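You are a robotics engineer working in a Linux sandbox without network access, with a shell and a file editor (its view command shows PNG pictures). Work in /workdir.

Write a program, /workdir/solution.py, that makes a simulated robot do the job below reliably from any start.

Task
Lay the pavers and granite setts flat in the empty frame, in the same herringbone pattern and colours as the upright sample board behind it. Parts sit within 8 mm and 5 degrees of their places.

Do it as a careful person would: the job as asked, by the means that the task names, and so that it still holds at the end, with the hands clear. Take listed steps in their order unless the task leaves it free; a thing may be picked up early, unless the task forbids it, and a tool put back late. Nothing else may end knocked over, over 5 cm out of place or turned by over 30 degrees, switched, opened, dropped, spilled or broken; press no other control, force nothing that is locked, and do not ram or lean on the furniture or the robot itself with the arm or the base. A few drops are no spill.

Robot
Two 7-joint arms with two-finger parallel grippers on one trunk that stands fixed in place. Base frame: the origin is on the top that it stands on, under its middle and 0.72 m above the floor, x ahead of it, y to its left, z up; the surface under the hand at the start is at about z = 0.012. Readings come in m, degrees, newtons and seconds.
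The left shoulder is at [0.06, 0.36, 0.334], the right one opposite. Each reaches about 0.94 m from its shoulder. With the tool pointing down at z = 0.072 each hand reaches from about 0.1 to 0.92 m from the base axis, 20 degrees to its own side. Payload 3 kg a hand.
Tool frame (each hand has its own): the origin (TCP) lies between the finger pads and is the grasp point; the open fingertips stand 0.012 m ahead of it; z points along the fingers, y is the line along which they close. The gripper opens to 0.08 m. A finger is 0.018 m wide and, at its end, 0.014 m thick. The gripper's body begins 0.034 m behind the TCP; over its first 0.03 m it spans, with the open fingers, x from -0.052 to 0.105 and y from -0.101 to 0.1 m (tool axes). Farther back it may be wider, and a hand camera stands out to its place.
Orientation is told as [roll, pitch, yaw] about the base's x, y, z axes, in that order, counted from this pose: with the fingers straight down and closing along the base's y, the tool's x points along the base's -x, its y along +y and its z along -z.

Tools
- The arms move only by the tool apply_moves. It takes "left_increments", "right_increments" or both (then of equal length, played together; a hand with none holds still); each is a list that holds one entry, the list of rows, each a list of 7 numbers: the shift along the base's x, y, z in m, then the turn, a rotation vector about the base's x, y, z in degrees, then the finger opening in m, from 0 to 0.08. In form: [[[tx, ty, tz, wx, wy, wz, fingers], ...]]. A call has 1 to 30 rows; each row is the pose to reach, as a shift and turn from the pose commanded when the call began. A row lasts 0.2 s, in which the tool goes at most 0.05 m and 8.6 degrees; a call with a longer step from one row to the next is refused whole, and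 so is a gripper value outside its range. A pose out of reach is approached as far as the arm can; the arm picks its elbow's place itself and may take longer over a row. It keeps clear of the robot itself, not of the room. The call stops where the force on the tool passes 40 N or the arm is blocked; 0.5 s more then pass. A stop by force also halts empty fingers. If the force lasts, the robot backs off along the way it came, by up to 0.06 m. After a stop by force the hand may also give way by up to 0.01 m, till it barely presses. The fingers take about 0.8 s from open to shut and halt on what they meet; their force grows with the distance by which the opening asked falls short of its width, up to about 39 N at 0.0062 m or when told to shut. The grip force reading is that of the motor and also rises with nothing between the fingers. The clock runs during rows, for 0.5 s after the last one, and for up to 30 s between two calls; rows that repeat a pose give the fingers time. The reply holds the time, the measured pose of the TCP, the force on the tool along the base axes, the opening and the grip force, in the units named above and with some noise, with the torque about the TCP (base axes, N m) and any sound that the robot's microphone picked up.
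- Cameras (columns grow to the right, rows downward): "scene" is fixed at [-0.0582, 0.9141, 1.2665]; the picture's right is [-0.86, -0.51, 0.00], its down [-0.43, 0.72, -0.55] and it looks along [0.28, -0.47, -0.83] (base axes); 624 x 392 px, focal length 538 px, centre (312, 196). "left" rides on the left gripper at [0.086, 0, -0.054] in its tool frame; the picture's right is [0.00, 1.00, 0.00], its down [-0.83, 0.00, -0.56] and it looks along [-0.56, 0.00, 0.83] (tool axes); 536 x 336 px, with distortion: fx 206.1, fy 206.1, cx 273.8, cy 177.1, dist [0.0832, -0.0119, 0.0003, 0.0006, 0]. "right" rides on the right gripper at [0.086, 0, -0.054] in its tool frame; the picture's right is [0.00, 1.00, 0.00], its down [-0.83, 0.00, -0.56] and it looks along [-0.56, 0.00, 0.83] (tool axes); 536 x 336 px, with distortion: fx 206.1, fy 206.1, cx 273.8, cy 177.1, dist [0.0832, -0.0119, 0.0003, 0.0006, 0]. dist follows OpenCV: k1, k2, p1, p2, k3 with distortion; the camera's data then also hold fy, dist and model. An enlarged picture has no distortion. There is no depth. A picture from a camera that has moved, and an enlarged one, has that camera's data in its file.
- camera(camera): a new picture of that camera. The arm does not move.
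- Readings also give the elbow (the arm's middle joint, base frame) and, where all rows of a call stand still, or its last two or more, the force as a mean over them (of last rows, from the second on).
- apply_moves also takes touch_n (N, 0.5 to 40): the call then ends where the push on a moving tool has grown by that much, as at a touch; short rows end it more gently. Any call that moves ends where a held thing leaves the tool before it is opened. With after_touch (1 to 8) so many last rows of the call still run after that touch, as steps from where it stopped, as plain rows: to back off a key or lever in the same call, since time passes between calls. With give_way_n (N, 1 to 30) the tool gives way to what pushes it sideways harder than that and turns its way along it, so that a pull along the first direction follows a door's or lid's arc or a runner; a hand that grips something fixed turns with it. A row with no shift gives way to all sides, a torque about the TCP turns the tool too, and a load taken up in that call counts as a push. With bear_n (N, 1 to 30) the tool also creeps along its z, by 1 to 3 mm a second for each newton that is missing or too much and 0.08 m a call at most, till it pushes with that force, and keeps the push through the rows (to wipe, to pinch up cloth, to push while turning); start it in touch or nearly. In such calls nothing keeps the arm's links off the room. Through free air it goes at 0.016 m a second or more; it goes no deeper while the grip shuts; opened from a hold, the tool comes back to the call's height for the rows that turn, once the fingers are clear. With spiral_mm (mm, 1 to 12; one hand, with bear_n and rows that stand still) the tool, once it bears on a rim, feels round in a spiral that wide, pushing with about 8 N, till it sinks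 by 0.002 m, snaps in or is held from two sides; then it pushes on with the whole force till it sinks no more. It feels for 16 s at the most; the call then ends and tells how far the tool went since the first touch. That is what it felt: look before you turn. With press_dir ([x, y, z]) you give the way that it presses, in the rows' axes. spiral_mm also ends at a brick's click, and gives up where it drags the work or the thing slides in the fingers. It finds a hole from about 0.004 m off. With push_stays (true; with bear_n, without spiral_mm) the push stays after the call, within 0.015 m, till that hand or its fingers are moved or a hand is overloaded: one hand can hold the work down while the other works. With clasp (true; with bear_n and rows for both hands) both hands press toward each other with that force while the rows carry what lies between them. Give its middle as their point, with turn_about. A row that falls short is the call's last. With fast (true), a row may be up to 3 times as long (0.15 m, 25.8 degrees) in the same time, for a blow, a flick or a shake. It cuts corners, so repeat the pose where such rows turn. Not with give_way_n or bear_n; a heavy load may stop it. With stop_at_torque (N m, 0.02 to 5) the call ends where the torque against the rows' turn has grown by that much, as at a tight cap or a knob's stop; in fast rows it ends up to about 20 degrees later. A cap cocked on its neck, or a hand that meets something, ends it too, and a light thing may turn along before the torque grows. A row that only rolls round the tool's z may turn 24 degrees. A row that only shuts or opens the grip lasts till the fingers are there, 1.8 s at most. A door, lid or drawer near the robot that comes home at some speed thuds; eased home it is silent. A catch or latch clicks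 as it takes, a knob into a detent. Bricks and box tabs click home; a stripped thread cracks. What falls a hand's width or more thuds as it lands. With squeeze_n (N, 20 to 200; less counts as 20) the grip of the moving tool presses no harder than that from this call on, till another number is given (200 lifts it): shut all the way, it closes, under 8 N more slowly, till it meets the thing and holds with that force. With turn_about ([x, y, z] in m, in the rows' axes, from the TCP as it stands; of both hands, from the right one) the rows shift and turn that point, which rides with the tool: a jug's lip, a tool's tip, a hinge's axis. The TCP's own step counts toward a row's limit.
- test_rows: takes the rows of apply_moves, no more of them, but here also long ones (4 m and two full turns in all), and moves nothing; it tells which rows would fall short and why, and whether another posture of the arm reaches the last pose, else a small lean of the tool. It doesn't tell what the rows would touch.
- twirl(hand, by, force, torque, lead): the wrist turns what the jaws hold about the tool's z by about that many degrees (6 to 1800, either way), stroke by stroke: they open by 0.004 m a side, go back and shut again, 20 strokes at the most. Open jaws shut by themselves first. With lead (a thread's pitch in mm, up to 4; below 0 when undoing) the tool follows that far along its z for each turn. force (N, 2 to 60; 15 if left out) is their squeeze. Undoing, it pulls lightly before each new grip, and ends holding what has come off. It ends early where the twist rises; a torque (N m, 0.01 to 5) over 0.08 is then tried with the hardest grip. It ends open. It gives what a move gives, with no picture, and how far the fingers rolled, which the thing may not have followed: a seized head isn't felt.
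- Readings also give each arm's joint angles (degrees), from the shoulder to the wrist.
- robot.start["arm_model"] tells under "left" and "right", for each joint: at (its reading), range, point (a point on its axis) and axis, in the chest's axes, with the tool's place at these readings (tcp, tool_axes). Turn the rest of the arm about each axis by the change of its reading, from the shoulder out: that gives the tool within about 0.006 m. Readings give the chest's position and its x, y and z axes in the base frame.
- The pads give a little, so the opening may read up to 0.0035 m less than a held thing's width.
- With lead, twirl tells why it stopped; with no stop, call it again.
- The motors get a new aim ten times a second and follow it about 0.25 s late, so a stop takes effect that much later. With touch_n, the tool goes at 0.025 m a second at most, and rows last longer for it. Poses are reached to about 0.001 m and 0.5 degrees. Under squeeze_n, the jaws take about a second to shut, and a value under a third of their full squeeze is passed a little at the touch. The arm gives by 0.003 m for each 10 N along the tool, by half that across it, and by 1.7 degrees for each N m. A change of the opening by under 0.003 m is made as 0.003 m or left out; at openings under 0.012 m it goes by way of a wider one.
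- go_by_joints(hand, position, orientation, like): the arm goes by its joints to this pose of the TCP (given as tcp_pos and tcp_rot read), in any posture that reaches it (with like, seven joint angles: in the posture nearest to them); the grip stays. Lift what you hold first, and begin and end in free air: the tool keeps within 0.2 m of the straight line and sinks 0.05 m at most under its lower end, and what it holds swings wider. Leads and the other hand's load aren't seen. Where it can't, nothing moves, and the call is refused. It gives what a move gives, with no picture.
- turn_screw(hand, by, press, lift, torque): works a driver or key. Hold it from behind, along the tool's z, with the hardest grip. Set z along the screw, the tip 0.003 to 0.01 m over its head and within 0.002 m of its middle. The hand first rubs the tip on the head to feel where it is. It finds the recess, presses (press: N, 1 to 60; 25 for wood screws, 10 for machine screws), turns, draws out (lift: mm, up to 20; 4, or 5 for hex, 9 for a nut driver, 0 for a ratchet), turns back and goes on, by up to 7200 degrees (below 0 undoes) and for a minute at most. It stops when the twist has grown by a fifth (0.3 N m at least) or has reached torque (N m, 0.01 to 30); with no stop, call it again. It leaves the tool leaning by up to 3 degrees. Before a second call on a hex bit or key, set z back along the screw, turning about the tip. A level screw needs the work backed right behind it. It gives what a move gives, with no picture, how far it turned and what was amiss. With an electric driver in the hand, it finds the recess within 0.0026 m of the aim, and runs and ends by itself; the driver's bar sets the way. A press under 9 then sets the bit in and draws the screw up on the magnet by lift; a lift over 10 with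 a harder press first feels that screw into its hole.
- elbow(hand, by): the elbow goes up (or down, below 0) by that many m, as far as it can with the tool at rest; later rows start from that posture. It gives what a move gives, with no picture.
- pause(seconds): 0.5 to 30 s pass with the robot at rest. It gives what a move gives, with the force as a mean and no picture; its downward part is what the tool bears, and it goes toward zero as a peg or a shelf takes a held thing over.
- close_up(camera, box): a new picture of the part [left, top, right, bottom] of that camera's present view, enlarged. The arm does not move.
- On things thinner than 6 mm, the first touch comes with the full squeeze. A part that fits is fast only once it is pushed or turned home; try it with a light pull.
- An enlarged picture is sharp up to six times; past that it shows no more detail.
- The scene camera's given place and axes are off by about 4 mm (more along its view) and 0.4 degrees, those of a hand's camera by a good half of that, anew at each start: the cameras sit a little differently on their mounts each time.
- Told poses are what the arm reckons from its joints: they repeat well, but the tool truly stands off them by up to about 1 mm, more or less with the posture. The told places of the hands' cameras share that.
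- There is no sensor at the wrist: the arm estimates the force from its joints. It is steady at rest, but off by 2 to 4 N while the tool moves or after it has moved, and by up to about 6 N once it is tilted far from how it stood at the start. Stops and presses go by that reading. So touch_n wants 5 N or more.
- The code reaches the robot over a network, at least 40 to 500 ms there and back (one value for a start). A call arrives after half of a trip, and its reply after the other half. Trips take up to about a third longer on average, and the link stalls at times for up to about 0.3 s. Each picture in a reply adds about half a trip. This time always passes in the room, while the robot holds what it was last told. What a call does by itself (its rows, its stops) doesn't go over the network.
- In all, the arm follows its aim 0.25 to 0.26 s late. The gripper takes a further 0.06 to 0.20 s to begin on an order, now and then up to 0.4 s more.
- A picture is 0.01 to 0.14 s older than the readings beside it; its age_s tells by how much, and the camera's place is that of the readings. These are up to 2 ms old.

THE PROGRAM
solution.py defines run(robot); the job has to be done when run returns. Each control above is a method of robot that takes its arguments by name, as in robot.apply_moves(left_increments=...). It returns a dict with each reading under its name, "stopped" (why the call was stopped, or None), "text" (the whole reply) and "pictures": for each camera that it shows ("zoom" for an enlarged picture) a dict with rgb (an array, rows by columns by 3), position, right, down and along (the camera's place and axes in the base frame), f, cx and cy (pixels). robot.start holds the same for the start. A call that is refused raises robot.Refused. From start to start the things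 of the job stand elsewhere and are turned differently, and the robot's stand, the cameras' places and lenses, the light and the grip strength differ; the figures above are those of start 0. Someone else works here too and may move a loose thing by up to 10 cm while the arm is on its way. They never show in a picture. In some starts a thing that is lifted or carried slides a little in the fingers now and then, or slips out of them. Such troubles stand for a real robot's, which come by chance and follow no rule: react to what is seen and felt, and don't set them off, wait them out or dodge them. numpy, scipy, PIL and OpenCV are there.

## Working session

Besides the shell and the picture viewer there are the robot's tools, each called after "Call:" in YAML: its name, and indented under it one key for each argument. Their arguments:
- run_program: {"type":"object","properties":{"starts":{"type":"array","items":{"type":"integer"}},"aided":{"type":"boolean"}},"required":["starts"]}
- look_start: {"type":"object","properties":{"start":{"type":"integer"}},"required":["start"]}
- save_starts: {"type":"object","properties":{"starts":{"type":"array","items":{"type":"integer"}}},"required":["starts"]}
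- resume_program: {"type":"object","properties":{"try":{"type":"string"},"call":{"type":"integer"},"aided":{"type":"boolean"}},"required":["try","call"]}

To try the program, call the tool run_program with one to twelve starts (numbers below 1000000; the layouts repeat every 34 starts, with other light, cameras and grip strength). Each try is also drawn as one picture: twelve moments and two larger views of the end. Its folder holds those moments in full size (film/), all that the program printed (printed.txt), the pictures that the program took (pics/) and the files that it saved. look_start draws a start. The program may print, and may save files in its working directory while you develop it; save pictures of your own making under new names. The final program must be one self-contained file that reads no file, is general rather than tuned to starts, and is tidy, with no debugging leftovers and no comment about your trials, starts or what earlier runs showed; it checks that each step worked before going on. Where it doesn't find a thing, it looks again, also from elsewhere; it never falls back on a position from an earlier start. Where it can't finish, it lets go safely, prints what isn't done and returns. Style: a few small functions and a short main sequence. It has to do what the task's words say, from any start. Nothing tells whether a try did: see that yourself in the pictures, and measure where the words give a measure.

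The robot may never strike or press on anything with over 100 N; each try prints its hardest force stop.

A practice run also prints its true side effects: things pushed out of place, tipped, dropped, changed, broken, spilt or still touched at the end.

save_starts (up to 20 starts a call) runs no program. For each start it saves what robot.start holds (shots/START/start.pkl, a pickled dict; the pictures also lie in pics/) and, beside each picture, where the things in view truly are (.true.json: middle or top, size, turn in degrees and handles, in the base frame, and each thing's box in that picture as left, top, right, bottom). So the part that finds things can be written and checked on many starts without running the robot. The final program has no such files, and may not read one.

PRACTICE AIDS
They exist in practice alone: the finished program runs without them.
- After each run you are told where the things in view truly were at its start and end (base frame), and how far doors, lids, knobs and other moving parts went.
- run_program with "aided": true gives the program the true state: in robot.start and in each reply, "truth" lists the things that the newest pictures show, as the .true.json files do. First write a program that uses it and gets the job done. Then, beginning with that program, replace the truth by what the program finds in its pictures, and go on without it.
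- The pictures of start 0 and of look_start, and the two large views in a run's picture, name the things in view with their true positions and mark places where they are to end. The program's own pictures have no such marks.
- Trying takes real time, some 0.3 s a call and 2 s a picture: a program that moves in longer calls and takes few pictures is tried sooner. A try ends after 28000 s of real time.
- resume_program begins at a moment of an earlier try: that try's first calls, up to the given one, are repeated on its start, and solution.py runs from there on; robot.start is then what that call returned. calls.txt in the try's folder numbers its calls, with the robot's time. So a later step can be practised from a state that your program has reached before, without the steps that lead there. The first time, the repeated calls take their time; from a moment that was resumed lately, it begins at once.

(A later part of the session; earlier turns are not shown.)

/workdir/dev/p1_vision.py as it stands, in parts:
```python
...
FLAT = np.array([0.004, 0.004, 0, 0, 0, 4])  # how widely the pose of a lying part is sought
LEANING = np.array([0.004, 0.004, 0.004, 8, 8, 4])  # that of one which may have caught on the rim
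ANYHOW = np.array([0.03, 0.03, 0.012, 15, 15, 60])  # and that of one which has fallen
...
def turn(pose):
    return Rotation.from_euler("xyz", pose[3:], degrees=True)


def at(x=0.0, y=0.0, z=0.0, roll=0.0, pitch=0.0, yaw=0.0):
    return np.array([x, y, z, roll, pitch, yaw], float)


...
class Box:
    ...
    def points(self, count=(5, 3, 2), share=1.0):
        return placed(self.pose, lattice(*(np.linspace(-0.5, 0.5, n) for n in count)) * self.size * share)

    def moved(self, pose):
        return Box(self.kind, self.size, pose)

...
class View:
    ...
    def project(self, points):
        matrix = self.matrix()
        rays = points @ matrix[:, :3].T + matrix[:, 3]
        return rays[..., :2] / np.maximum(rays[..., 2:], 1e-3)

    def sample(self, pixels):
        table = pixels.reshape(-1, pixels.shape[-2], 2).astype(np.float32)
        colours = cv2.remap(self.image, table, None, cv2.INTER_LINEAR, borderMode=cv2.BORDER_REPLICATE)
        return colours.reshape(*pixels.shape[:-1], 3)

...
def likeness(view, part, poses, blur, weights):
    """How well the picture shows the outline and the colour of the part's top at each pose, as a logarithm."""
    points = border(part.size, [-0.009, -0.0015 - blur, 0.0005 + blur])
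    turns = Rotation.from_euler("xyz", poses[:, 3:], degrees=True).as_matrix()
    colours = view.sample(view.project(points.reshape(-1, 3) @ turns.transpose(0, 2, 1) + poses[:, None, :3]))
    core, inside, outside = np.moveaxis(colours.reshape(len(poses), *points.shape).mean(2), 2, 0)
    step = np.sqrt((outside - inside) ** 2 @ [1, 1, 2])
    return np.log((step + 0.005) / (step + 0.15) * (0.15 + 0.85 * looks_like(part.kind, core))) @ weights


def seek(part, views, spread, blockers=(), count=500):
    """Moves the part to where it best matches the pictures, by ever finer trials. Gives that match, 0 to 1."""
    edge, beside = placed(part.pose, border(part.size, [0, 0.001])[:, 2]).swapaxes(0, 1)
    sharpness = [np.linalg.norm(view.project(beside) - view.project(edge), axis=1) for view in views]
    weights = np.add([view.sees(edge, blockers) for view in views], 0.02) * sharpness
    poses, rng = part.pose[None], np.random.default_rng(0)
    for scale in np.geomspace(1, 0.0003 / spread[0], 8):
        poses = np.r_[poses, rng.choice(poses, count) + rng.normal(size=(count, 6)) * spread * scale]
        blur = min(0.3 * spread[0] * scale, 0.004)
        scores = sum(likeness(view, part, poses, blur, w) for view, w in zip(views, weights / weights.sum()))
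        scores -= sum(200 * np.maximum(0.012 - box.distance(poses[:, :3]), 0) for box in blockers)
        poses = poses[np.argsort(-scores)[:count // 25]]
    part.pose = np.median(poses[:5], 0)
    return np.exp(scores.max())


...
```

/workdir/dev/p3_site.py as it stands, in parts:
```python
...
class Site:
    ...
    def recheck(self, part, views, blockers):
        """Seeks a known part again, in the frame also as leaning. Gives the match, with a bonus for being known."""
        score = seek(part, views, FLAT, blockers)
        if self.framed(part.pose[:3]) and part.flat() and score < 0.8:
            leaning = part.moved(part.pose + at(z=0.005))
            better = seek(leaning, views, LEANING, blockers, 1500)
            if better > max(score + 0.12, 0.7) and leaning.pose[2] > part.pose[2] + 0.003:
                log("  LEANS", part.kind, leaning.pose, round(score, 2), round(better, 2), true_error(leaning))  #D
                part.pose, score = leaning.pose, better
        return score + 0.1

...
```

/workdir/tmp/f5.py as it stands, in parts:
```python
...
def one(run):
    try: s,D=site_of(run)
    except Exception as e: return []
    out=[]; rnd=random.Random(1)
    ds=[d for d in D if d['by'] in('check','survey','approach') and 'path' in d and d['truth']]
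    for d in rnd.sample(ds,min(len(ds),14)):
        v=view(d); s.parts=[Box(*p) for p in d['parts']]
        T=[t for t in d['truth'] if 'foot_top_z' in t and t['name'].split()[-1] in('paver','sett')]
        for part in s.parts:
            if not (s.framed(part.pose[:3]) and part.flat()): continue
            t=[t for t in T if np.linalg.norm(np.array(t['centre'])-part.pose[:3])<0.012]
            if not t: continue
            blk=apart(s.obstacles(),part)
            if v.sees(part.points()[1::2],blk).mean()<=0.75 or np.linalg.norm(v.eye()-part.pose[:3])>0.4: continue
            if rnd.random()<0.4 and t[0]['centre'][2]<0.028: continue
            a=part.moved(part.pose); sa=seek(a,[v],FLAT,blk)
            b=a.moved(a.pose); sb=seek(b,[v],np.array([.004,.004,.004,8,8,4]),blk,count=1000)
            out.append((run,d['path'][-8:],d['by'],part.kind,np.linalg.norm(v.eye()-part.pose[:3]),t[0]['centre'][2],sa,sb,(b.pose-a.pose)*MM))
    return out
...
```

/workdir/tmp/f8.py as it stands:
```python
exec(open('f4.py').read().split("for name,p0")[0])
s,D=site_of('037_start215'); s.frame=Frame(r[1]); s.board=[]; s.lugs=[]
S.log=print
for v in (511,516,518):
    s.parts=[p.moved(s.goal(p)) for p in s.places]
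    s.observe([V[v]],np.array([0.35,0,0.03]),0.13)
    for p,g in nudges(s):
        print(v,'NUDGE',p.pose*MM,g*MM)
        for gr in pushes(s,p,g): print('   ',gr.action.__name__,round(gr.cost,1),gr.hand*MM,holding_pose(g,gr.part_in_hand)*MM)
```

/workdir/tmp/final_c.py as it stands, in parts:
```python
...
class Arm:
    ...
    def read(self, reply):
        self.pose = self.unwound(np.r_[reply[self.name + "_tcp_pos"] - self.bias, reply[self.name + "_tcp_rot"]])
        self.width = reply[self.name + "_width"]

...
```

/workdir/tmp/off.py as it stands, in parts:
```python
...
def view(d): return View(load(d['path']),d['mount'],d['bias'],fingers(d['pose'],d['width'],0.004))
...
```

```bash
cd /workdir && python3 - <<'E'
def sub(p,a,b):
    s=open(p).read(); assert s.count(a)==1,(p,a,s.count(a)); open(p,'w').write(s.replace(a,b))
sub('dev/p1_vision.py','LEANING = np.array([0.004, 0.004, 0.004, 8, 8, 4])','LEANING = np.array([0.004, 0.004, 0, 8, 8, 4])')
sub('dev/p1_vision.py','''    poses, rng = part.pose[None], np.random.default_rng(0)
''','''    poses, floor, rng = part.pose[None], part.points()[:, 2].min(), np.random.default_rng(0)
''')
sub('dev/p1_vision.py','''        blur = min(0.3 * spread[0] * scale, 0.004)
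''','''        if spread is LEANING:
            poses[:, 2] = floor + abs(turn(poses).as_matrix()[:, 2]) @ part.size / 2
        blur = min(0.3 * spread[0] * scale, 0.004)
''')
sub('dev/p1_vision.py','''Rotation.from_euler("xyz", pose[3:], degrees=True)''','''Rotation.from_euler("xyz", pose[..., 3:], degrees=True)''')
sub('dev/p1_vision.py','''    turns = Rotation.from_euler("xyz", poses[:, 3:], degrees=True).as_matrix()
    colours = view.sample(view.project(points.reshape(-1, 3) @ turns.transpose(0, 2, 1) + poses[:, None, :3]))
''','''    turns = turn(poses).as_matrix().transpose(0, 2, 1)
    colours = view.sample(view.project(points.reshape(-1, 3) @ turns + poses[:, None, :3]))
''')
sub('dev/p3_site.py','leaning = part.moved(part.pose + at(z=0.005))','leaning = part.moved(part.pose)')
E
grep -n "turn(" dev/p[1-5]*.py | grep -v "turn(pose\|turn(base\|turn(self\|turn(at\|turn(frame\|turn(grip" ; python3 dev/build.py dev/t_inject2.py && cd tmp && python3 f8.py | grep -v kept; sed -i 's/np.array(\[.004,.004,.004,8,8,4\]),blk,count=1000/LEANING,blk,count=1500/; s/min(len(ds),14)/min(len(ds),30)/; s/\[:45\]/[:25]/' f5.py; OMP_NUM_THREADS=1 timeout 570 python3 f5.py
```

```text
1059 lines
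(np.float64(0.9553571428571429), array([0.4, 0.2, 0. , 0. , 0. , 0. ]), array([-0.,  0., -0.,  0.,  0., -0.])) (np.float64(0.9642857142857143), array([ 0.4,  0.2,  0. ,  0. ,  0. , -0.2]), array([-0.,  0., -0., -0., -0.,  0.]))
  LEANS grey [  0.3  -0.    0.    3.5 -13.1   1.1] 0.64 0.84 
511 NUDGE [336.9  -1.7  33.7   3.5 -13.1   1.1] [348.6  -3.2  27.    0.    0.    0. ]
    shove -8.2 [302.6  -2.4  44.5   0.    0.    1.1] [314.6  -3.3  44.5   0.    0.    0. ]
    shove -8.2 [ 302.6   -2.4   44.5    0.     0.  -178.9] [ 314.6   -3.3   44.5    0.     0.  -180. ]
516 NUDGE [347.3  -5.3  27.    0.    0.    4.1] [348.6  -3.2  27.    0.    0.    0. ]
    drag 0.0 [347.3  -5.3  54.5   0.    0.    4.1] [348.6  -3.2  54.5   0.    0.    0. ]
    drag 6.5 [347.3  -5.3  54.5   0.  -15.    4.1] [348.6  -3.2  54.5   0.  -15.    0. ]
    drag 6.5 [347.3  -5.3  54.5   0.   15.    4.1] [348.6  -3.2  54.5  -0.   15.    0. ]
    drag 11.7 [347.3  -5.3  54.5   0.  -27.    4.1] [348.6  -3.2  54.5   0.  -27.    0. ]
    drag 13.0 [347.3  -5.3  54.5   0.   30.    4.1] [348.6  -3.2  54.5   0.   30.    0. ]
    drag 17.5 [347.3  -5.3  54.5   0.   38.    4.1] [348.6  -3.2  54.5  -0.   38.    0. ]
    drag 0.2 [341.3  -5.7  54.5   0.    0.    4.1] [342.6  -3.2  54.5   0.    0.    0. ]
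    drag 6.7 [341.3  -5.7  54.5   0.  -15.    4.1] [342.6  -3.2  54.5   0.  -15.    0. ]
    drag 6.7 [341.3  -5.7  54.5   0.   15.    4.1] [342.6  -3.2  54.5  -0.   15.    0. ]
    drag 11.9 [341.3  -5.7  54.5   0.  -27.    4.1] [342.6  -3.2  54.5   0.  -27.    0. ]
    drag 13.2 [341.3  -5.7  54.5   0.   30.    4.1] [342.6  -3.2  54.5   0.   30.    0. ]
    drag 17.7 [341.3  -5.7  54.5   0.   38.    4.1] [342.6  -3.2  54.5  -0.   38.    0. ]
    drag 0.2 [353.3  -4.8  54.5   0.    0.    4.1] [354.6  -3.2  54.5   0.    0.    0. ]
    drag 6.7 [353.3  -4.8  54.5   0.  -15.    4.1] [354.6  -3.2  54.5   0.  -15.    0. ]
    drag 6.7 [353.3  -4.8  54.5   0.   15.    4.1] [354.6  -3.2  54.5  -0.   15.    0. ]
    drag 11.9 [353.3  -4.8  54.5   0.  -27.    4.1] [354.6  -3.2  54.5   0.  -27.    0. ]
    drag 13.2 [353.3  -4.8  54.5   0.   30.    4.1] [354.6  -3.2  54.5   0.   30.    0. ]
    drag 17.7 [353.3  -4.8  54.5   0.   38.    4.1] [354.6  -3.2  54.5  -0.   38.    0. ]
    drag 0.9 [335.3  -6.1  54.5   0.    0.    4.1] [336.6  -3.3  54.5   0.    0.    0. ]
    drag 7.4 [335.3  -6.1  54.5   0.  -15.    4.1] [336.6  -3.3  54.5   0.  -15.    0. ]
    drag 7.4 [335.3  -6.1  54.5   0.   15.    4.1] [336.6  -3.3  54.5  -0.   15.    0. ]
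    drag 12.6 [335.3  -6.1  54.5   0.  -27.    4.1] [336.6  -3.3  54.5   0.  -27.    0. ]
    drag 13.9 [335.3  -6.1  54.5   0.   30.    4.1] [336.6  -3.3  54.5   0.   30.    0. ]
    drag 18.4 [335.3  -6.1  54.5   0.   38.    4.1] [336.6  -3.3  54.5  -0.   38.    0. ]
    drag 0.9 [359.3  -4.4  54.5   0.    0.    4.1] [360.6  -3.2  54.5   0.    0.    0. ]
    drag 7.4 [359.3  -4.4  54.5   0.  -15.    4.1] [360.6  -3.2  54.5   0.  -15.    0. ]
    drag 7.4 [359.3  -4.4  54.5   0.   15.    4.1] [360.6  -3.2  54.5  -0.   15.    0. ]
    drag 12.6 [359.3  -4.4  54.5   0.  -27.    4.1] [360.6  -3.2  54.5   0.  -27.    0. ]
    drag 13.9 [359.3  -4.4  54.5   0.   30.    4.1] [360.6  -3.2  54.5   0.   30.    0. ]
    drag 18.4 [359.3  -4.4  54.5   0.   38.    4.1] [360.6  -3.2  54.5  -0.   38.    0. ]
    drag 0.0 [347.3  -5.3  54.5   0.    0.   49.1] [348.6  -3.2  54.5   0.    0.   45. ]
    drag 8.6 [347.3  -5.3  54.5   0.  -15.   49.1] [348.6  -3.2  54.5   0.  -15.   45. ]
    drag 8.6 [347.3  -5.3  54.5  -0.   15.   49.1] [348.6  -3.2  54.5   0.   15.   45. ]
    drag 15.5 [347.3  -5.3  54.5   0.  -27.   49.1] [348.6  -3.2  54.5   0.  -27.   45. ]
    drag 17.3 [347.3  -5.3  54.5  -0.   30.   49.1] [348.6  -3.2  54.5   0.   30.   45. ]
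    drag 23.0 [347.3  -5.3  54.5   0.   38.   49.1] [348.6  -3.2  54.5   0.   38.   45. ]
    drag 0.2 [343.4  -9.8  54.5   0.    0.   49.1] [344.3  -7.5  54.5   0.    0.   45. ]
    drag 8.8 [343.4  -9.8  54.5   0.  -15.   49.1] [344.3  -7.5  54.5   0.  -15.   45. ]
    drag 8.8 [343.4  -9.8  54.5  -0.   15.   49.1] [344.3  -7.5  54.5   0.   15.   45. ]
    drag 15.8 [343.4  -9.8  54.5   0.  -27.   49.1] [344.3  -7.5  54.5   0.  -27.   45. ]
    drag 17.5 [343.4  -9.8  54.5  -0.   30.   49.1] [344.3  -7.5  54.5   0.   30.   45. ]
    drag 23.3 [343.4  -9.8  54.5   0.   38.   49.1] [344.3  -7.5  54.5   0.   38.   45. ]
    drag 0.2 [351.2  -0.7  54.5   0.    0.   49.1] [352.8   1.   54.5   0.    0.   45. ]
    drag 8.8 [351.2  -0.7  54.5   0.  -15.   49.1] [352.8   1.   54.5   0.  -15.   45. ]
    drag 8.8 [351.2  -0.7  54.5  -0.   15.   49.1] [352.8   1.   54.5   0.   15.   45. ]
    drag 15.8 [351.2  -0.7  54.5   0.  -27.   49.1] [352.8   1.   54.5   0.  -27.   45. ]
    drag 17.5 [351.2  -0.7  54.5  -0.   30.   49.1] [352.8   1.   54.5   0.   30.   45. ]
    drag 23.3 [351.2  -0.7  54.5   0.   38.   49.1] [352.8   1.   54.5   0.   38.   45. ]
    drag 0.9 [339.4 -14.3  54.5   0.    0.   49.1] [340.1 -11.7  54.5   0.    0.   45. ]
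    drag 9.5 [339.4 -14.3  54.5   0.  -15.   49.1] [340.1 -11.7  54.5   0.  -15.   45. ]
    drag 9.5 [339.4 -14.3  54.5  -0.   15.   49.1] [340.1 -11.7  54.5   0.   15.   45. ]
    drag 16.5 [339.4 -14.3  54.5   0.  -27.   49.1] [340.1 -11.7  54.5   0.  -27.   45. ]
    drag 18.2 [339.4 -14.3  54.5  -0.   30.   49.1] [340.1 -11.7  54.5   0.   30.   45. ]
    drag 24.0 [339.4 -14.3  54.5   0.   38.   49.1] [340.1 -11.7  54.5   0.   38.   45. ]
    drag 0.9 [355.2   3.8  54.5   0.    0.   49.1] [357.    5.2  54.5   0.    0.   45. ]
    drag 9.5 [355.2   3.8  54.5   0.  -15.   49.1] [357.    5.2  54.5   0.  -15.   45. ]
    drag 9.5 [355.2   3.8  54.5  -0.   15.   49.1] [357.    5.2  54.5   0.   15.   45. ]
    drag 16.5 [355.2   3.8  54.5   0.  -27.   49.1] [357.    5.2  54.5   0.  -27.   45. ]
    drag 18.2 [355.2   3.8  54.5  -0.   30.   49.1] [357.    5.2  54.5   0.   30.   45. ]
    drag 24.0 [355.2   3.8  54.5   0.   38.   49.1] [357.    5.2  54.5   0.   38.   45. ]
    drag 0.0 [347.3  -5.3  54.5   0.    0.   94.1] [348.6  -3.2  54.5   0.    0.   90. ]
    drag 6.5 [347.3  -5.3  54.5   0.  -15.   94.1] [348.6  -3.2  54.5   0.  -15.   90. ]
    drag 6.5 [347.3  -5.3  54.5   0.   15.   94.1] [348.6  -3.2  54.5  -0.   15.   90. ]
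    drag 11.7 [347.3  -5.3  54.5  -0.  -27.   94.1] [348.6  -3.2  54.5   0.  -27.   90. ]
    drag 13.0 [347.3  -5.3  54.5  -0.   30.   94.1] [348.6  -3.2  54.5  -0.   30.   90. ]
    drag 17.5 [347.3  -5.3  54.5  -0.   38.   94.1] [348.6  -3.2  54.5   0.   38.   90. ]
    drag 0.2 [347.7 -11.2  54.5   0.    0.   94.1] [348.6  -9.2  54.5   0.    0.   90. ]
    drag 6.7 [347.7 -11.2  54.5   0.  -15.   94.1] [348.6  -9.2  54.5   0.  -15.   90. ]
    drag 6.7 [347.7 -11.2  54.5   0.   15.   94.1] [348.6  -9.2  54.5  -0.   15.   90. ]
    drag 11.9 [347.7 -11.2  54.5  -0.  -27.   94.1] [348.6  -9.2  54.5   0.  -27.   90. ]
    drag 13.2 [347.7 -11.2  54.5  -0.   30.   94.1] [348.6  -9.2  54.5  -0.   30.   90. ]
    drag 17.7 [347.7 -11.2  54.5  -0.   38.   94.1] [348.6  -9.2  54.5   0.   38.   90. ]
    drag 0.2 [346.9   0.7  54.5   0.    0.   94.1] [348.6   2.8  54.5   0.    0.   90. ]
    drag 6.7 [346.9   0.7  54.5   0.  -15.   94.1] [348.6   2.8  54.5   0.  -15.   90. ]
    drag 6.7 [346.9   0.7  54.5   0.   15.   94.1] [348.6   2.8  54.5  -0.   15.   90. ]
    drag 11.9 [346.9   0.7  54.5  -0.  -27.   94.1] [348.6   2.8  54.5   0.  -27.   90. ]
    drag 13.2 [346.9   0.7  54.5  -0.   30.   94.1] [348.6   2.8  54.5  -0.   30.   90. ]
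    drag 17.7 [346.9   0.7  54.5  -0.   38.   94.1] [348.6   2.8  54.5   0.   38.   90. ]
    drag 0.9 [348.1 -17.2  54.5   0.    0.   94.1] [348.6 -15.2  54.5   0.    0.   90. ]
    drag 7.4 [348.1 -17.2  54.5   0.  -15.   94.1] [348.6 -15.2  54.5   0.  -15.   90. ]
    drag 7.4 [348.1 -17.2  54.5   0.   15.   94.1] [348.6 -15.2  54.5  -0.   15.   90. ]
    drag 12.6 [348.1 -17.2  54.5  -0.  -27.   94.1] [348.6 -15.2  54.5   0.  -27.   90. ]
    drag 13.9 [348.1 -17.2  54.5  -0.   30.   94.1] [348.6 -15.2  54.5  -0.   30.   90. ]
    drag 18.4 [348.1 -17.2  54.5  -0.   38.   94.1] [348.6 -15.2  54.5   0.   38.   90. ]
    drag 0.9 [346.4   6.7  54.5   0.    0.   94.1] [348.6   8.8  54.5   0.    0.   90. ]
    drag 7.4 [346.4   6.7  54.5   0.  -15.   94.1] [348.6   8.8  54.5   0.  -15.   90. ]
    drag 7.4 [346.4   6.7  54.5   0.   15.   94.1] [348.6   8.8  54.5  -0.   15.   90. ]
    drag 12.6 [346.4   6.7  54.5  -0.  -27.   94.1] [348.6   8.8  54.5   0.  -27.   90. ]
    drag 13.9 [346.4   6.7  54.5  -0.   30.   94.1] [348.6   8.8  54.5  -0.   30.   90. ]
    drag 18.4 [346.4   6.7  54.5  -0.   38.   94.1] [348.6   8.8  54.5   0.   38.   90. ]
    drag 0.0 [347.3  -5.3  54.5   0.    0.  139.1] [348.6  -3.2  54.5   0.    0.  135. ]
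    drag 8.6 [347.3  -5.3  54.5   0.  -15.  139.1] [348.6  -3.2  54.5   0.  -15.  135. ]
    drag 8.6 [347.3  -5.3  54.5   0.   15.  139.1] [348.6  -3.2  54.5   0.   15.  135. ]
    drag 15.5 [347.3  -5.3  54.5   0.  -27.  139.1] [348.6  -3.2  54.5   0.  -27.  135. ]
    drag 17.3 [347.3  -5.3  54.5   0.   30.  139.1] [348.6  -3.2  54.5  -0.   30.  135. ]
    drag 22.0 [347.3  -5.3  54.5   0.   38.  139.1] [348.6  -3.2  54.5  -0.   38.  135. ]
    drag 0.2 [351.8  -9.2  54.5   0.    0.  139.1] [352.8  -7.5  54.5   0.    0.  135. ]
    drag 8.8 [351.8  -9.2  54.5   0.  -15.  139.1] [352.8  -7.5  54.5   0.  -15.  135. ]
    drag 8.8 [351.8  -9.2  54.5   0.   15.  139.1] [352.8  -7.5  54.5   0.   15.  135. ]
    drag 15.8 [351.8  -9.2  54.5   0.  -27.  139.1] [352.8  -7.5  54.5   0.  -27.  135. ]
    drag 17.5 [351.8  -9.2  54.5   0.   30.  139.1] [352.8  -7.5  54.5  -0.   30.  135. ]
    drag 23.3 [351.8  -9.2  54.5   0.   38.  139.1] [352.8  -7.5  54.5  -0.   38.  135. ]
    drag 0.2 [342.8  -1.3  54.5   0.    0.  139.1] [344.3   1.   54.5   0.    0.  135. ]
    drag 8.8 [342.8  -1.3  54.5   0.  -15.  139.1] [344.3   1.   54.5   0.  -15.  135. ]
    drag 8.8 [342.8  -1.3  54.5   0.   15.  139.1] [344.3   1.   54.5   0.   15.  135. ]
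    drag 15.8 [342.8  -1.3  54.5   0.  -27.  139.1] [344.3   1.   54.5   0.  -27.  135. ]
    drag 17.5 [342.8  -1.3  54.5   0.   30.  139.1] [344.3   1.   54.5  -0.   30.  135. ]
    drag 22.3 [342.8  -1.3  54.5   0.   38.  139.1] [344.3   1.   54.5  -0.   38.  135. ]
    drag 0.9 [356.4 -13.1  54.5   0.    0.  139.1] [357.1 -11.7  54.5   0.    0.  135. ]
    drag 9.5 [356.4 -13.1  54.5   0.  -15.  139.1] [357.1 -11.7  54.5   0.  -15.  135. ]
    drag 9.5 [356.4 -13.1  54.5   0.   15.  139.1] [357.1 -11.7  54.5   0.   15.  135. ]
    drag 16.5 [356.4 -13.1  54.5   0.  -27.  139.1] [357.1 -11.7  54.5   0.  -27.  135. ]
    drag 18.2 [356.4 -13.1  54.5   0.   30.  139.1] [357.1 -11.7  54.5  -0.   30.  135. ]
    drag 24.0 [356.4 -13.1  54.5   0.   38.  139.1] [357.1 -11.7  54.5  -0.   38.  135. ]
    drag 0.9 [338.2   2.6  54.5   0.    0.  139.1] [340.1   5.2  54.5   0.    0.  135. ]
    drag 9.5 [338.2   2.6  54.5   0.  -15.  139.1] [340.1   5.2  54.5   0.  -15.  135. ]
    drag 9.5 [338.2   2.6  54.5   0.   15.  139.1] [340.1   5.2  54.5   0.   15.  135. ]
    drag 16.5 [338.2   2.6  54.5   0.  -27.  139.1] [340.1   5.2  54.5   0.  -27.  135. ]
    drag 18.2 [338.2   2.6  54.5   0.   30.  139.1] [340.1   5.2  54.5  -0.   30.  135. ]
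    drag 23.0 [338.2   2.6  54.5   0.   38.  139.1] [340.1   5.2  54.5  -0.   38.  135. ]
    drag 0.0 [ 347.3   -5.3   54.5    0.     0.  -175.9] [ 348.6   -3.2   54.5    0.     0.  -180. ]
    drag 6.5 [ 347.3   -5.3   54.5    0.   -15.  -175.9] [ 348.6   -3.2   54.5    0.   -15.  -180. ]
    drag 6.5 [ 347.3   -5.3   54.5    0.    15.  -175.9] [ 348.6   -3.2   54.5    0.    15.  -180. ]
    drag 13.0 [ 347.3   -5.3   54.5    0.    30.  -175.9] [ 348.6   -3.2   54.5    0.    30.  -180. ]
    drag 16.5 [ 347.3   -5.3   54.5    0.    38.  -175.9] [ 348.6   -3.2   54.5    0.    38.  -180. ]
    drag 0.2 [ 353.3   -4.8   54.5    0.     0.  -175.9] [ 354.6   -3.2   54.5    0.     0.  -180. ]
    drag 6.7 [ 353.3   -4.8   54.5    0.   -15.  -175.9] [ 354.6   -3.2   54.5    0.   -15.  -180. ]
    drag 6.7 [ 353.3   -4.8   54.5    0.    15.  -175.9] [ 354.6   -3.2   54.5    0.    15.  -180. ]
    drag 13.2 [ 353.3   -4.8   54.5    0.    30.  -175.9] [ 354.6   -3.2   54.5    0.    30.  -180. ]
    drag 16.7 [ 353.3   -4.8   54.5    0.    38.  -175.9] [ 354.6   -3.2   54.5    0.    38.  -180. ]
    drag 0.2 [ 341.3   -5.7   54.5    0.     0.  -175.9] [ 342.6   -3.2   54.5    0.     0.  -180. ]
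    drag 6.7 [ 341.3   -5.7   54.5    0.   -15.  -175.9] [ 342.6   -3.2   54.5    0.   -15.  -180. ]
    drag 6.7 [ 341.3   -5.7   54.5    0.    15.  -175.9] [ 342.6   -3.2   54.5    0.    15.  -180. ]
    drag 13.2 [ 341.3   -5.7   54.5    0.    30.  -175.9] [ 342.6   -3.2   54.5    0.    30.  -180. ]
    drag 16.7 [ 341.3   -5.7   54.5    0.    38.  -175.9] [ 342.6   -3.2   54.5    0.    38.  -180. ]
    drag 0.9 [ 359.3   -4.4   54.5    0.     0.  -175.9] [ 360.6   -3.2   54.5    0.     0.  -180. ]
    drag 7.4 [ 359.3   -4.4   54.5    0.   -15.  -175.9] [ 360.6   -3.2   54.5    0.   -15.  -180. ]
    drag 7.4 [ 359.3   -4.4   54.5    0.    15.  -175.9] [ 360.6   -3.2   54.5    0.    15.  -180. ]
    drag 13.9 [ 359.3   -4.4   54.5    0.    30.  -175.9] [ 360.6   -3.2   54.5    0.    30.  -180. ]
    drag 17.4 [ 359.3   -4.4   54.5    0.    38.  -175.9] [ 360.6   -3.2   54.5    0.    38.  -180. ]
    drag 0.9 [ 335.3   -6.1   54.5    0.     0.  -175.9] [ 336.6   -3.3   54.5    0.     0.  -180. ]
    drag 7.4 [ 335.3   -6.1   54.5    0.   -15.  -175.9] [ 336.6   -3.3   54.5    0.   -15.  -180. ]
    drag 7.4 [ 335.3   -6.1   54.5    0.    15.  -175.9] [ 336.6   -3.3   54.5    0.    15.  -180. ]
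    drag 13.9 [ 335.3   -6.1   54.5    0.    30.  -175.9] [ 336.6   -3.3   54.5    0.    30.  -180. ]
    drag 17.4 [ 335.3   -6.1   54.5    0.    38.  -175.9] [ 336.6   -3.3   54.5    0.    38.  -180. ]
    drag 0.0 [ 347.3   -5.3   54.5    0.     0.  -130.9] [ 348.6   -3.2   54.5    0.     0.  -135. ]
    drag 8.6 [ 347.3   -5.3   54.5    0.   -15.  -130.9] [ 348.6   -3.2   54.5    0.   -15.  -135. ]
    drag 8.6 [ 347.3   -5.3   54.5    0.    15.  -130.9] [ 348.6   -3.2   54.5    0.    15.  -135. ]
    drag 17.3 [ 347.3   -5.3   54.5    0.    30.  -130.9] [ 348.6   -3.2   54.5    0.    30.  -135. ]
    drag 22.0 [ 347.3   -5.3   54.5    0.    38.  -130.9] [ 348.6   -3.2   54.5    0.    38.  -135. ]
    drag 0.2 [ 351.2   -0.7   54.5    0.     0.  -130.9] [ 352.8    1.    54.5    0.     0.  -135. ]
    drag 8.8 [ 351.2   -0.7   54.5    0.   -15.  -130.9] [ 352.8    1.    54.5    0.   -15.  -135. ]
    drag 8.8 [ 351.2   -0.7   54.5    0.    15.  -130.9] [ 352.8    1.    54.5    0.    15.  -135. ]
    drag 17.5 [ 351.2   -0.7   54.5    0.    30.  -130.9] [ 352.8    1.    54.5    0.    30.  -135. ]
    drag 22.3 [ 351.2   -0.7   54.5    0.    38.  -130.9] [ 352.8    1.    54.5    0.    38.  -135. ]
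    drag 0.2 [ 343.4   -9.8   54.5    0.     0.  -130.9] [ 344.3   -7.5   54.5    0.     0.  -135. ]
    drag 8.8 [ 343.4   -9.8   54.5    0.   -15.  -130.9] [ 344.3   -7.5   54.5    0.   -15.  -135. ]
    drag 8.8 [ 343.4   -9.8   54.5    0.    15.  -130.9] [ 344.3   -7.5   54.5    0.    15.  -135. ]
    drag 17.5 [ 343.4   -9.8   54.5    0.    30.  -130.9] [ 344.3   -7.5   54.5    0.    30.  -135. ]
    drag 22.3 [ 343.4   -9.8   54.5    0.    38.  -130.9] [ 344.3   -7.5   54.5    0.    38.  -135. ]
    drag 0.9 [ 355.2    3.8   54.5    0.     0.  -130.9] [ 357.     5.2   54.5    0.     0.  -135. ]
    drag 9.5 [ 355.2    3.8   54.5    0.   -15.  -130.9] [ 357.     5.2   54.5    0.   -15.  -135. ]
    drag 9.5 [ 355.2    3.8   54.5    0.    15.  -130.9] [ 357.     5.2   54.5    0.    15.  -135. ]
    drag 18.2 [ 355.2    3.8   54.5    0.    30.  -130.9] [ 357.     5.2   54.5    0.    30.  -135. ]
    drag 23.0 [ 355.2    3.8   54.5    0.    38.  -130.9] [ 357.     5.2   54.5    0.    38.  -135. ]
    drag 0.9 [ 339.4  -14.3   54.5    0.     0.  -130.9] [ 340.1  -11.7   54.5    0.     0.  -135. ]
    drag 9.5 [ 339.4  -14.3   54.5    0.   -15.  -130.9] [ 340.1  -11.7   54.5    0.   -15.  -135. ]
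    drag 9.5 [ 339.4  -14.3   54.5    0.    15.  -130.9] [ 340.1  -11.7   54.5    0.    15.  -135. ]
    drag 18.2 [ 339.4  -14.3   54.5    0.    30.  -130.9] [ 340.1  -11.7   54.5    0.    30.  -135. ]
    drag 23.0 [ 339.4  -14.3   54.5    0.    38.  -130.9] [ 340.1  -11.7   54.5    0.    38.  -135. ]
    drag 0.0 [347.3  -5.3  54.5   0.    0.  -85.9] [348.6  -3.2  54.5   0.    0.  -90. ]
    drag 6.5 [347.3  -5.3  54.5   0.  -15.  -85.9] [348.6  -3.2  54.5  -0.  -15.  -90. ]
    drag 6.5 [347.3  -5.3  54.5  -0.   15.  -85.9] [348.6  -3.2  54.5   0.   15.  -90. ]
    drag 13.0 [347.3  -5.3  54.5   0.   30.  -85.9] [348.6  -3.2  54.5   0.   30.  -90. ]
    drag 16.5 [347.3  -5.3  54.5   0.   38.  -85.9] [348.6  -3.2  54.5   0.   38.  -90. ]
    drag 0.2 [346.9   0.7  54.5   0.    0.  -85.9] [348.6   2.8  54.5   0.    0.  -90. ]
    drag 6.7 [346.9   0.7  54.5   0.  -15.  -85.9] [348.6   2.8  54.5  -0.  -15.  -90. ]
    drag 6.7 [346.9   0.7  54.5  -0.   15.  -85.9] [348.6   2.8  54.5   0.   15.  -90. ]
    drag 13.2 [346.9   0.7  54.5   0.   30.  -85.9] [348.6   2.8  54.5   0.   30.  -90. ]
    drag 16.7 [346.9   0.7  54.5   0.   38.  -85.9] [348.6   2.8  54.5   0.   38.  -90. ]
    drag 0.2 [347.7 -11.2  54.5   0.    0.  -85.9] [348.6  -9.2  54.5   0.    0.  -90. ]
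    drag 6.7 [347.7 -11.2  54.5   0.  -15.  -85.9] [348.6  -9.2  54.5  -0.  -15.  -90. ]
    drag 6.7 [347.7 -11.2  54.5  -0.   15.  -85.9] [348.6  -9.2  54.5   0.   15.  -90. ]
    drag 13.2 [347.7 -11.2  54.5   0.   30.  -85.9] [348.6  -9.2  54.5   0.   30.  -90. ]
    drag 16.7 [347.7 -11.2  54.5   0.   38.  -85.9] [348.6  -9.2  54.5   0.   38.  -90. ]
    drag 0.9 [346.4   6.7  54.5   0.    0.  -85.9] [348.6   8.8  54.5   0.    0.  -90. ]
    drag 7.4 [346.4   6.7  54.5   0.  -15.  -85.9] [348.6   8.8  54.5  -0.  -15.  -90. ]
    drag 7.4 [346.4   6.7  54.5  -0.   15.  -85.9] [348.6   8.8  54.5   0.   15.  -90. ]
    drag 13.9 [346.4   6.7  54.5   0.   30.  -85.9] [348.6   8.8  54.5   0.   30.  -90. ]
    drag 17.4 [346.4   6.7  54.5   0.   38.  -85.9] [348.6   8.8  54.5   0.   38.  -90. ]
    drag 0.9 [348.1 -17.2  54.5   0.    0.  -85.9] [348.6 -15.2  54.5   0.    0.  -90. ]
    drag 7.4 [348.1 -17.2  54.5   0.  -15.  -85.9] [348.6 -15.2  54.5  -0.  -15.  -90. ]
    drag 7.4 [348.1 -17.2  54.5  -0.   15.  -85.9] [348.6 -15.2  54.5   0.   15.  -90. ]
    drag 13.9 [348.1 -17.2  54.5   0.   30.  -85.9] [348.6 -15.2  54.5   0.   30.  -90. ]
    drag 17.4 [348.1 -17.2  54.5   0.   38.  -85.9] [348.6 -15.2  54.5   0.   38.  -90. ]
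    drag 0.0 [347.3  -5.3  54.5   0.    0.  -40.9] [348.6  -3.2  54.5   0.    0.  -45. ]
    drag 8.6 [347.3  -5.3  54.5   0.  -15.  -40.9] [348.6  -3.2  54.5   0.  -15.  -45. ]
    drag 8.6 [347.3  -5.3  54.5   0.   15.  -40.9] [348.6  -3.2  54.5  -0.   15.  -45. ]
    drag 15.5 [347.3  -5.3  54.5  -0.  -27.  -40.9] [348.6  -3.2  54.5   0.  -27.  -45. ]
    drag 17.3 [347.3  -5.3  54.5   0.   30.  -40.9] [348.6  -3.2  54.5   0.   30.  -45. ]
    drag 23.0 [347.3  -5.3  54.5   0.   38.  -40.9] [348.6  -3.2  54.5  -0.   38.  -45. ]
    drag 0.2 [342.8  -1.3  54.5   0.    0.  -40.9] [344.3   1.   54.5   0.    0.  -45. ]
    drag 8.8 [342.8  -1.3  54.5   0.  -15.  -40.9] [344.3   1.   54.5   0.  -15.  -45. ]
    drag 8.8 [342.8  -1.3  54.5   0.   15.  -40.9] [344.3   1.   54.5  -0.   15.  -45. ]
    drag 15.8 [342.8  -1.3  54.5  -0.  -27.  -40.9] [344.3   1.   54.5   0.  -27.  -45. ]
    drag 17.5 [342.8  -1.3  54.5   0.   30.  -40.9] [344.3   1.   54.5   0.   30.  -45. ]
    drag 23.3 [342.8  -1.3  54.5   0.   38.  -40.9] [344.3   1.   54.5  -0.   38.  -45. ]
    drag 0.2 [351.8  -9.2  54.5   0.    0.  -40.9] [352.8  -7.5  54.5   0.    0.  -45. ]
    drag 8.8 [351.8  -9.2  54.5   0.  -15.  -40.9] [352.8  -7.5  54.5   0.  -15.  -45. ]
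    drag 8.8 [351.8  -9.2  54.5   0.   15.  -40.9] [352.8  -7.5  54.5  -0.   15.  -45. ]
    drag 15.8 [351.8  -9.2  54.5  -0.  -27.  -40.9] [352.8  -7.5  54.5   0.  -27.  -45. ]
    drag 17.5 [351.8  -9.2  54.5   0.   30.  -40.9] [352.8  -7.5  54.5   0.   30.  -45. ]
    drag 23.3 [351.8  -9.2  54.5   0.   38.  -40.9] [352.8  -7.5  54.5  -0.   38.  -45. ]
    drag 0.9 [338.2   2.6  54.5   0.    0.  -40.9] [340.1   5.2  54.5   0.    0.  -45. ]
    drag 9.5 [338.2   2.6  54.5   0.  -15.  -40.9] [340.1   5.2  54.5   0.  -15.  -45. ]
    drag 9.5 [338.2   2.6  54.5   0.   15.  -40.9] [340.1   5.2  54.5  -0.   15.  -45. ]
    drag 16.5 [338.2   2.6  54.5  -0.  -27.  -40.9] [340.1   5.2  54.5   0.  -27.  -45. ]
    drag 18.2 [338.2   2.6  54.5   0.   30.  -40.9] [340.1   5.2  54.5   0.   30.  -45. ]
    drag 24.0 [338.2   2.6  54.5   0.   38.  -40.9] [340.1   5.2  54.5  -0.   38.  -45. ]
    drag 0.9 [356.4 -13.1  54.5   0.    0.  -40.9] [357.1 -11.7  54.5   0.    0.  -45. ]
    drag 9.5 [356.4 -13.1  54.5   0.  -15.  -40.9] [357.1 -11.7  54.5   0.  -15.  -45. ]
    drag 9.5 [356.4 -13.1  54.5   0.   15.  -40.9] [357.1 -11.7  54.5  -0.   15.  -45. ]
    drag 16.5 [356.4 -13.1  54.5  -0.  -27.  -40.9] [357.1 -11.7  54.5   0.  -27.  -45. ]
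    drag 18.2 [356.4 -13.1  54.5   0.   30.  -40.9] [357.1 -11.7  54.5   0.   30.  -45. ]
    drag 23.0 [356.4 -13.1  54.5   0.   38.  -40.9] [357.1 -11.7  54.5  -0.   38.  -45. ]
    shove -5.3 [309.4  -7.9  44.5   0.    0.    4.1] [314.6  -3.3  44.5   0.    0.    0. ]
    shove -5.7 [350.  -43.2  44.5   0.    0.   94.1] [348.6 -37.2  44.5   0.    0.   90. ]
    shove -5.3 [ 309.4   -7.9   44.5    0.     0.  -175.9] [ 314.6   -3.3   44.5    0.     0.  -180. ]
    shove -5.7 [350.  -43.2  44.5   0.    0.  -85.9] [348.6 -37.2  44.5   0.    0.  -90. ]
1768
042_start1 385_zoom check grey dist 0.23 z 0.027 flat 0.16 free 0.49 [ -1.1  -8.3  14.1 -33.9   6.8   5.4]
042_start9 225_zoom check grey dist 0.19 z 0.027 flat 0.15 free 0.45 [ -3.5   4.4  18.2 -17.8  50.5  -7.3]
037_start215 381_zoom check beige dist 0.20 z 0.034 flat 0.39 free 0.68 [ 0.7  6.5  6.5  2.1 -6.5  7.7]
037_start215 335_zoom check beige dist 0.16 z 0.034 flat 0.55 free 0.83 [ 0.7  1.1  8.1 -1.7 -8.6  1.6]
042_start15 253_zoom check grey dist 0.19 z 0.027 flat 0.14 free 0.35 [ -1.6   4.   16.8 -45.5  -8.6   5.5]
041_start283 469_zoom check beige dist 0.26 z 0.027 flat 0.11 free 0.31 [-4.   5.2 25.6 23.9 21.2 -0.4]
037_start215 372_zoom approach beige dist 0.20 z 0.034 flat 0.48 free 0.66 [ 0.5  4.9  6.1  1.2 -6.5  7.7]
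033_start9 305_zoom check beige dist 0.23 z 0.027 flat 0.65 free 0.79 [-6.8 -2.1  7.6 -2.  -7.8  0.4]
042_start15 419_zoom check beige dist 0.19 z 0.027 flat 0.31 free 0.45 [-1.  -1.9 25.4 15.8 24.4  1.9]
037_start215 372_zoom approach red dist 0.26 z 0.027 flat 0.61 free 0.75 [ -0.5 -10.7   6.5   6.8  -4.1  -0.2]
042_start15 262_zoom check beige dist 0.25 z 0.027 flat 0.43 free 0.56 [-3.4  0.4 17.1 31.3  7.4  6.7]
041_start283 479_zoom check red dist 0.21 z 0.027 flat 0.57 free 0.67 [-4.3  7.6  8.5 -4.9  7.3  6.3]
033_start3 744_zoom approach beige dist 0.39 z 0.027 flat 0.58 free 0.69 [-0.9  4.1  2.5 -4.8  0.6 -3.4]
041_start283 528_zoom check beige dist 0.35 z 0.027 flat 0.69 free 0.78 [ 0.7 11.6  9.2  1.3 10.1  7.9]
042_start1 385_zoom check beige dist 0.20 z 0.027 flat 0.35 free 0.44 [-2.4  4.5 12.2 18.9 -5.6 -0.3]
037_start301 451_zoom check beige dist 0.37 z 0.027 flat 0.50 free 0.58 [-1.8 -1.7  1.4  1.8 -0.7 -0.7]
025_start75 222_zoom check red dist 0.18 z 0.027 flat 0.75 free 0.83 [ 0.4 -4.   4.1 -0.1 -4.5 -0.8]
037_start301 451_zoom check red dist 0.31 z 0.027 flat 0.65 free 0.73 [-4.5 -2.3  1.6 -0.1 -1.7  1.3]
037_start301 451_zoom check red dist 0.30 z 0.027 flat 0.66 free 0.73 [-2.6 -2.5  1.4  0.7  1.3  0.7]
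042_start15 577_zoom check red dist 0.25 z 0.027 flat 0.75 free 0.83 [ 3.7  5.8  5.  -0.8  5.3  3.5]
030_start65 247_zoom check red dist 0.33 z 0.027 flat 0.78 free 0.85 [ 0.7  4.   1.2  2.3 -0.2  0.5]
030_start55 425_zoom approach grey dist 0.32 z 0.027 flat 0.75 free 0.82 [  6.8   4.3  10.4   3.6 -24.6   9.1]
030_start55 436_zoom check grey dist 0.33 z 0.027 flat 0.76 free 0.82 [  6.4   5.2  12.5   6.4 -28.6   8.4]
041_start356 439_zoom check red dist 0.18 z 0.027 flat 0.77 free 0.84 [ 0.9 -3.6  4.7 -0.9 -4.8  0. ]
033_start0 303_zoom check red dist 0.19 z 0.027 flat 0.74 free 0.81 [-2.3 -4.7  6.9  8.3 -3.9 -0.1]
true raised:
037_start215 381_zoom check beige dist 0.20 z 0.034 flat 0.39 free 0.68 [ 0.7  6.5  6.5  2.1 -6.5  7.7]
037_start215 335_zoom check beige dist 0.16 z 0.034 flat 0.55 free 0.83 [ 0.7  1.1  8.1 -1.7 -8.6  1.6]
037_start215 372_zoom approach beige dist 0.20 z 0.034 flat 0.48 free 0.66 [ 0.5  4.9  6.1  1.2 -6.5  7.7]
```

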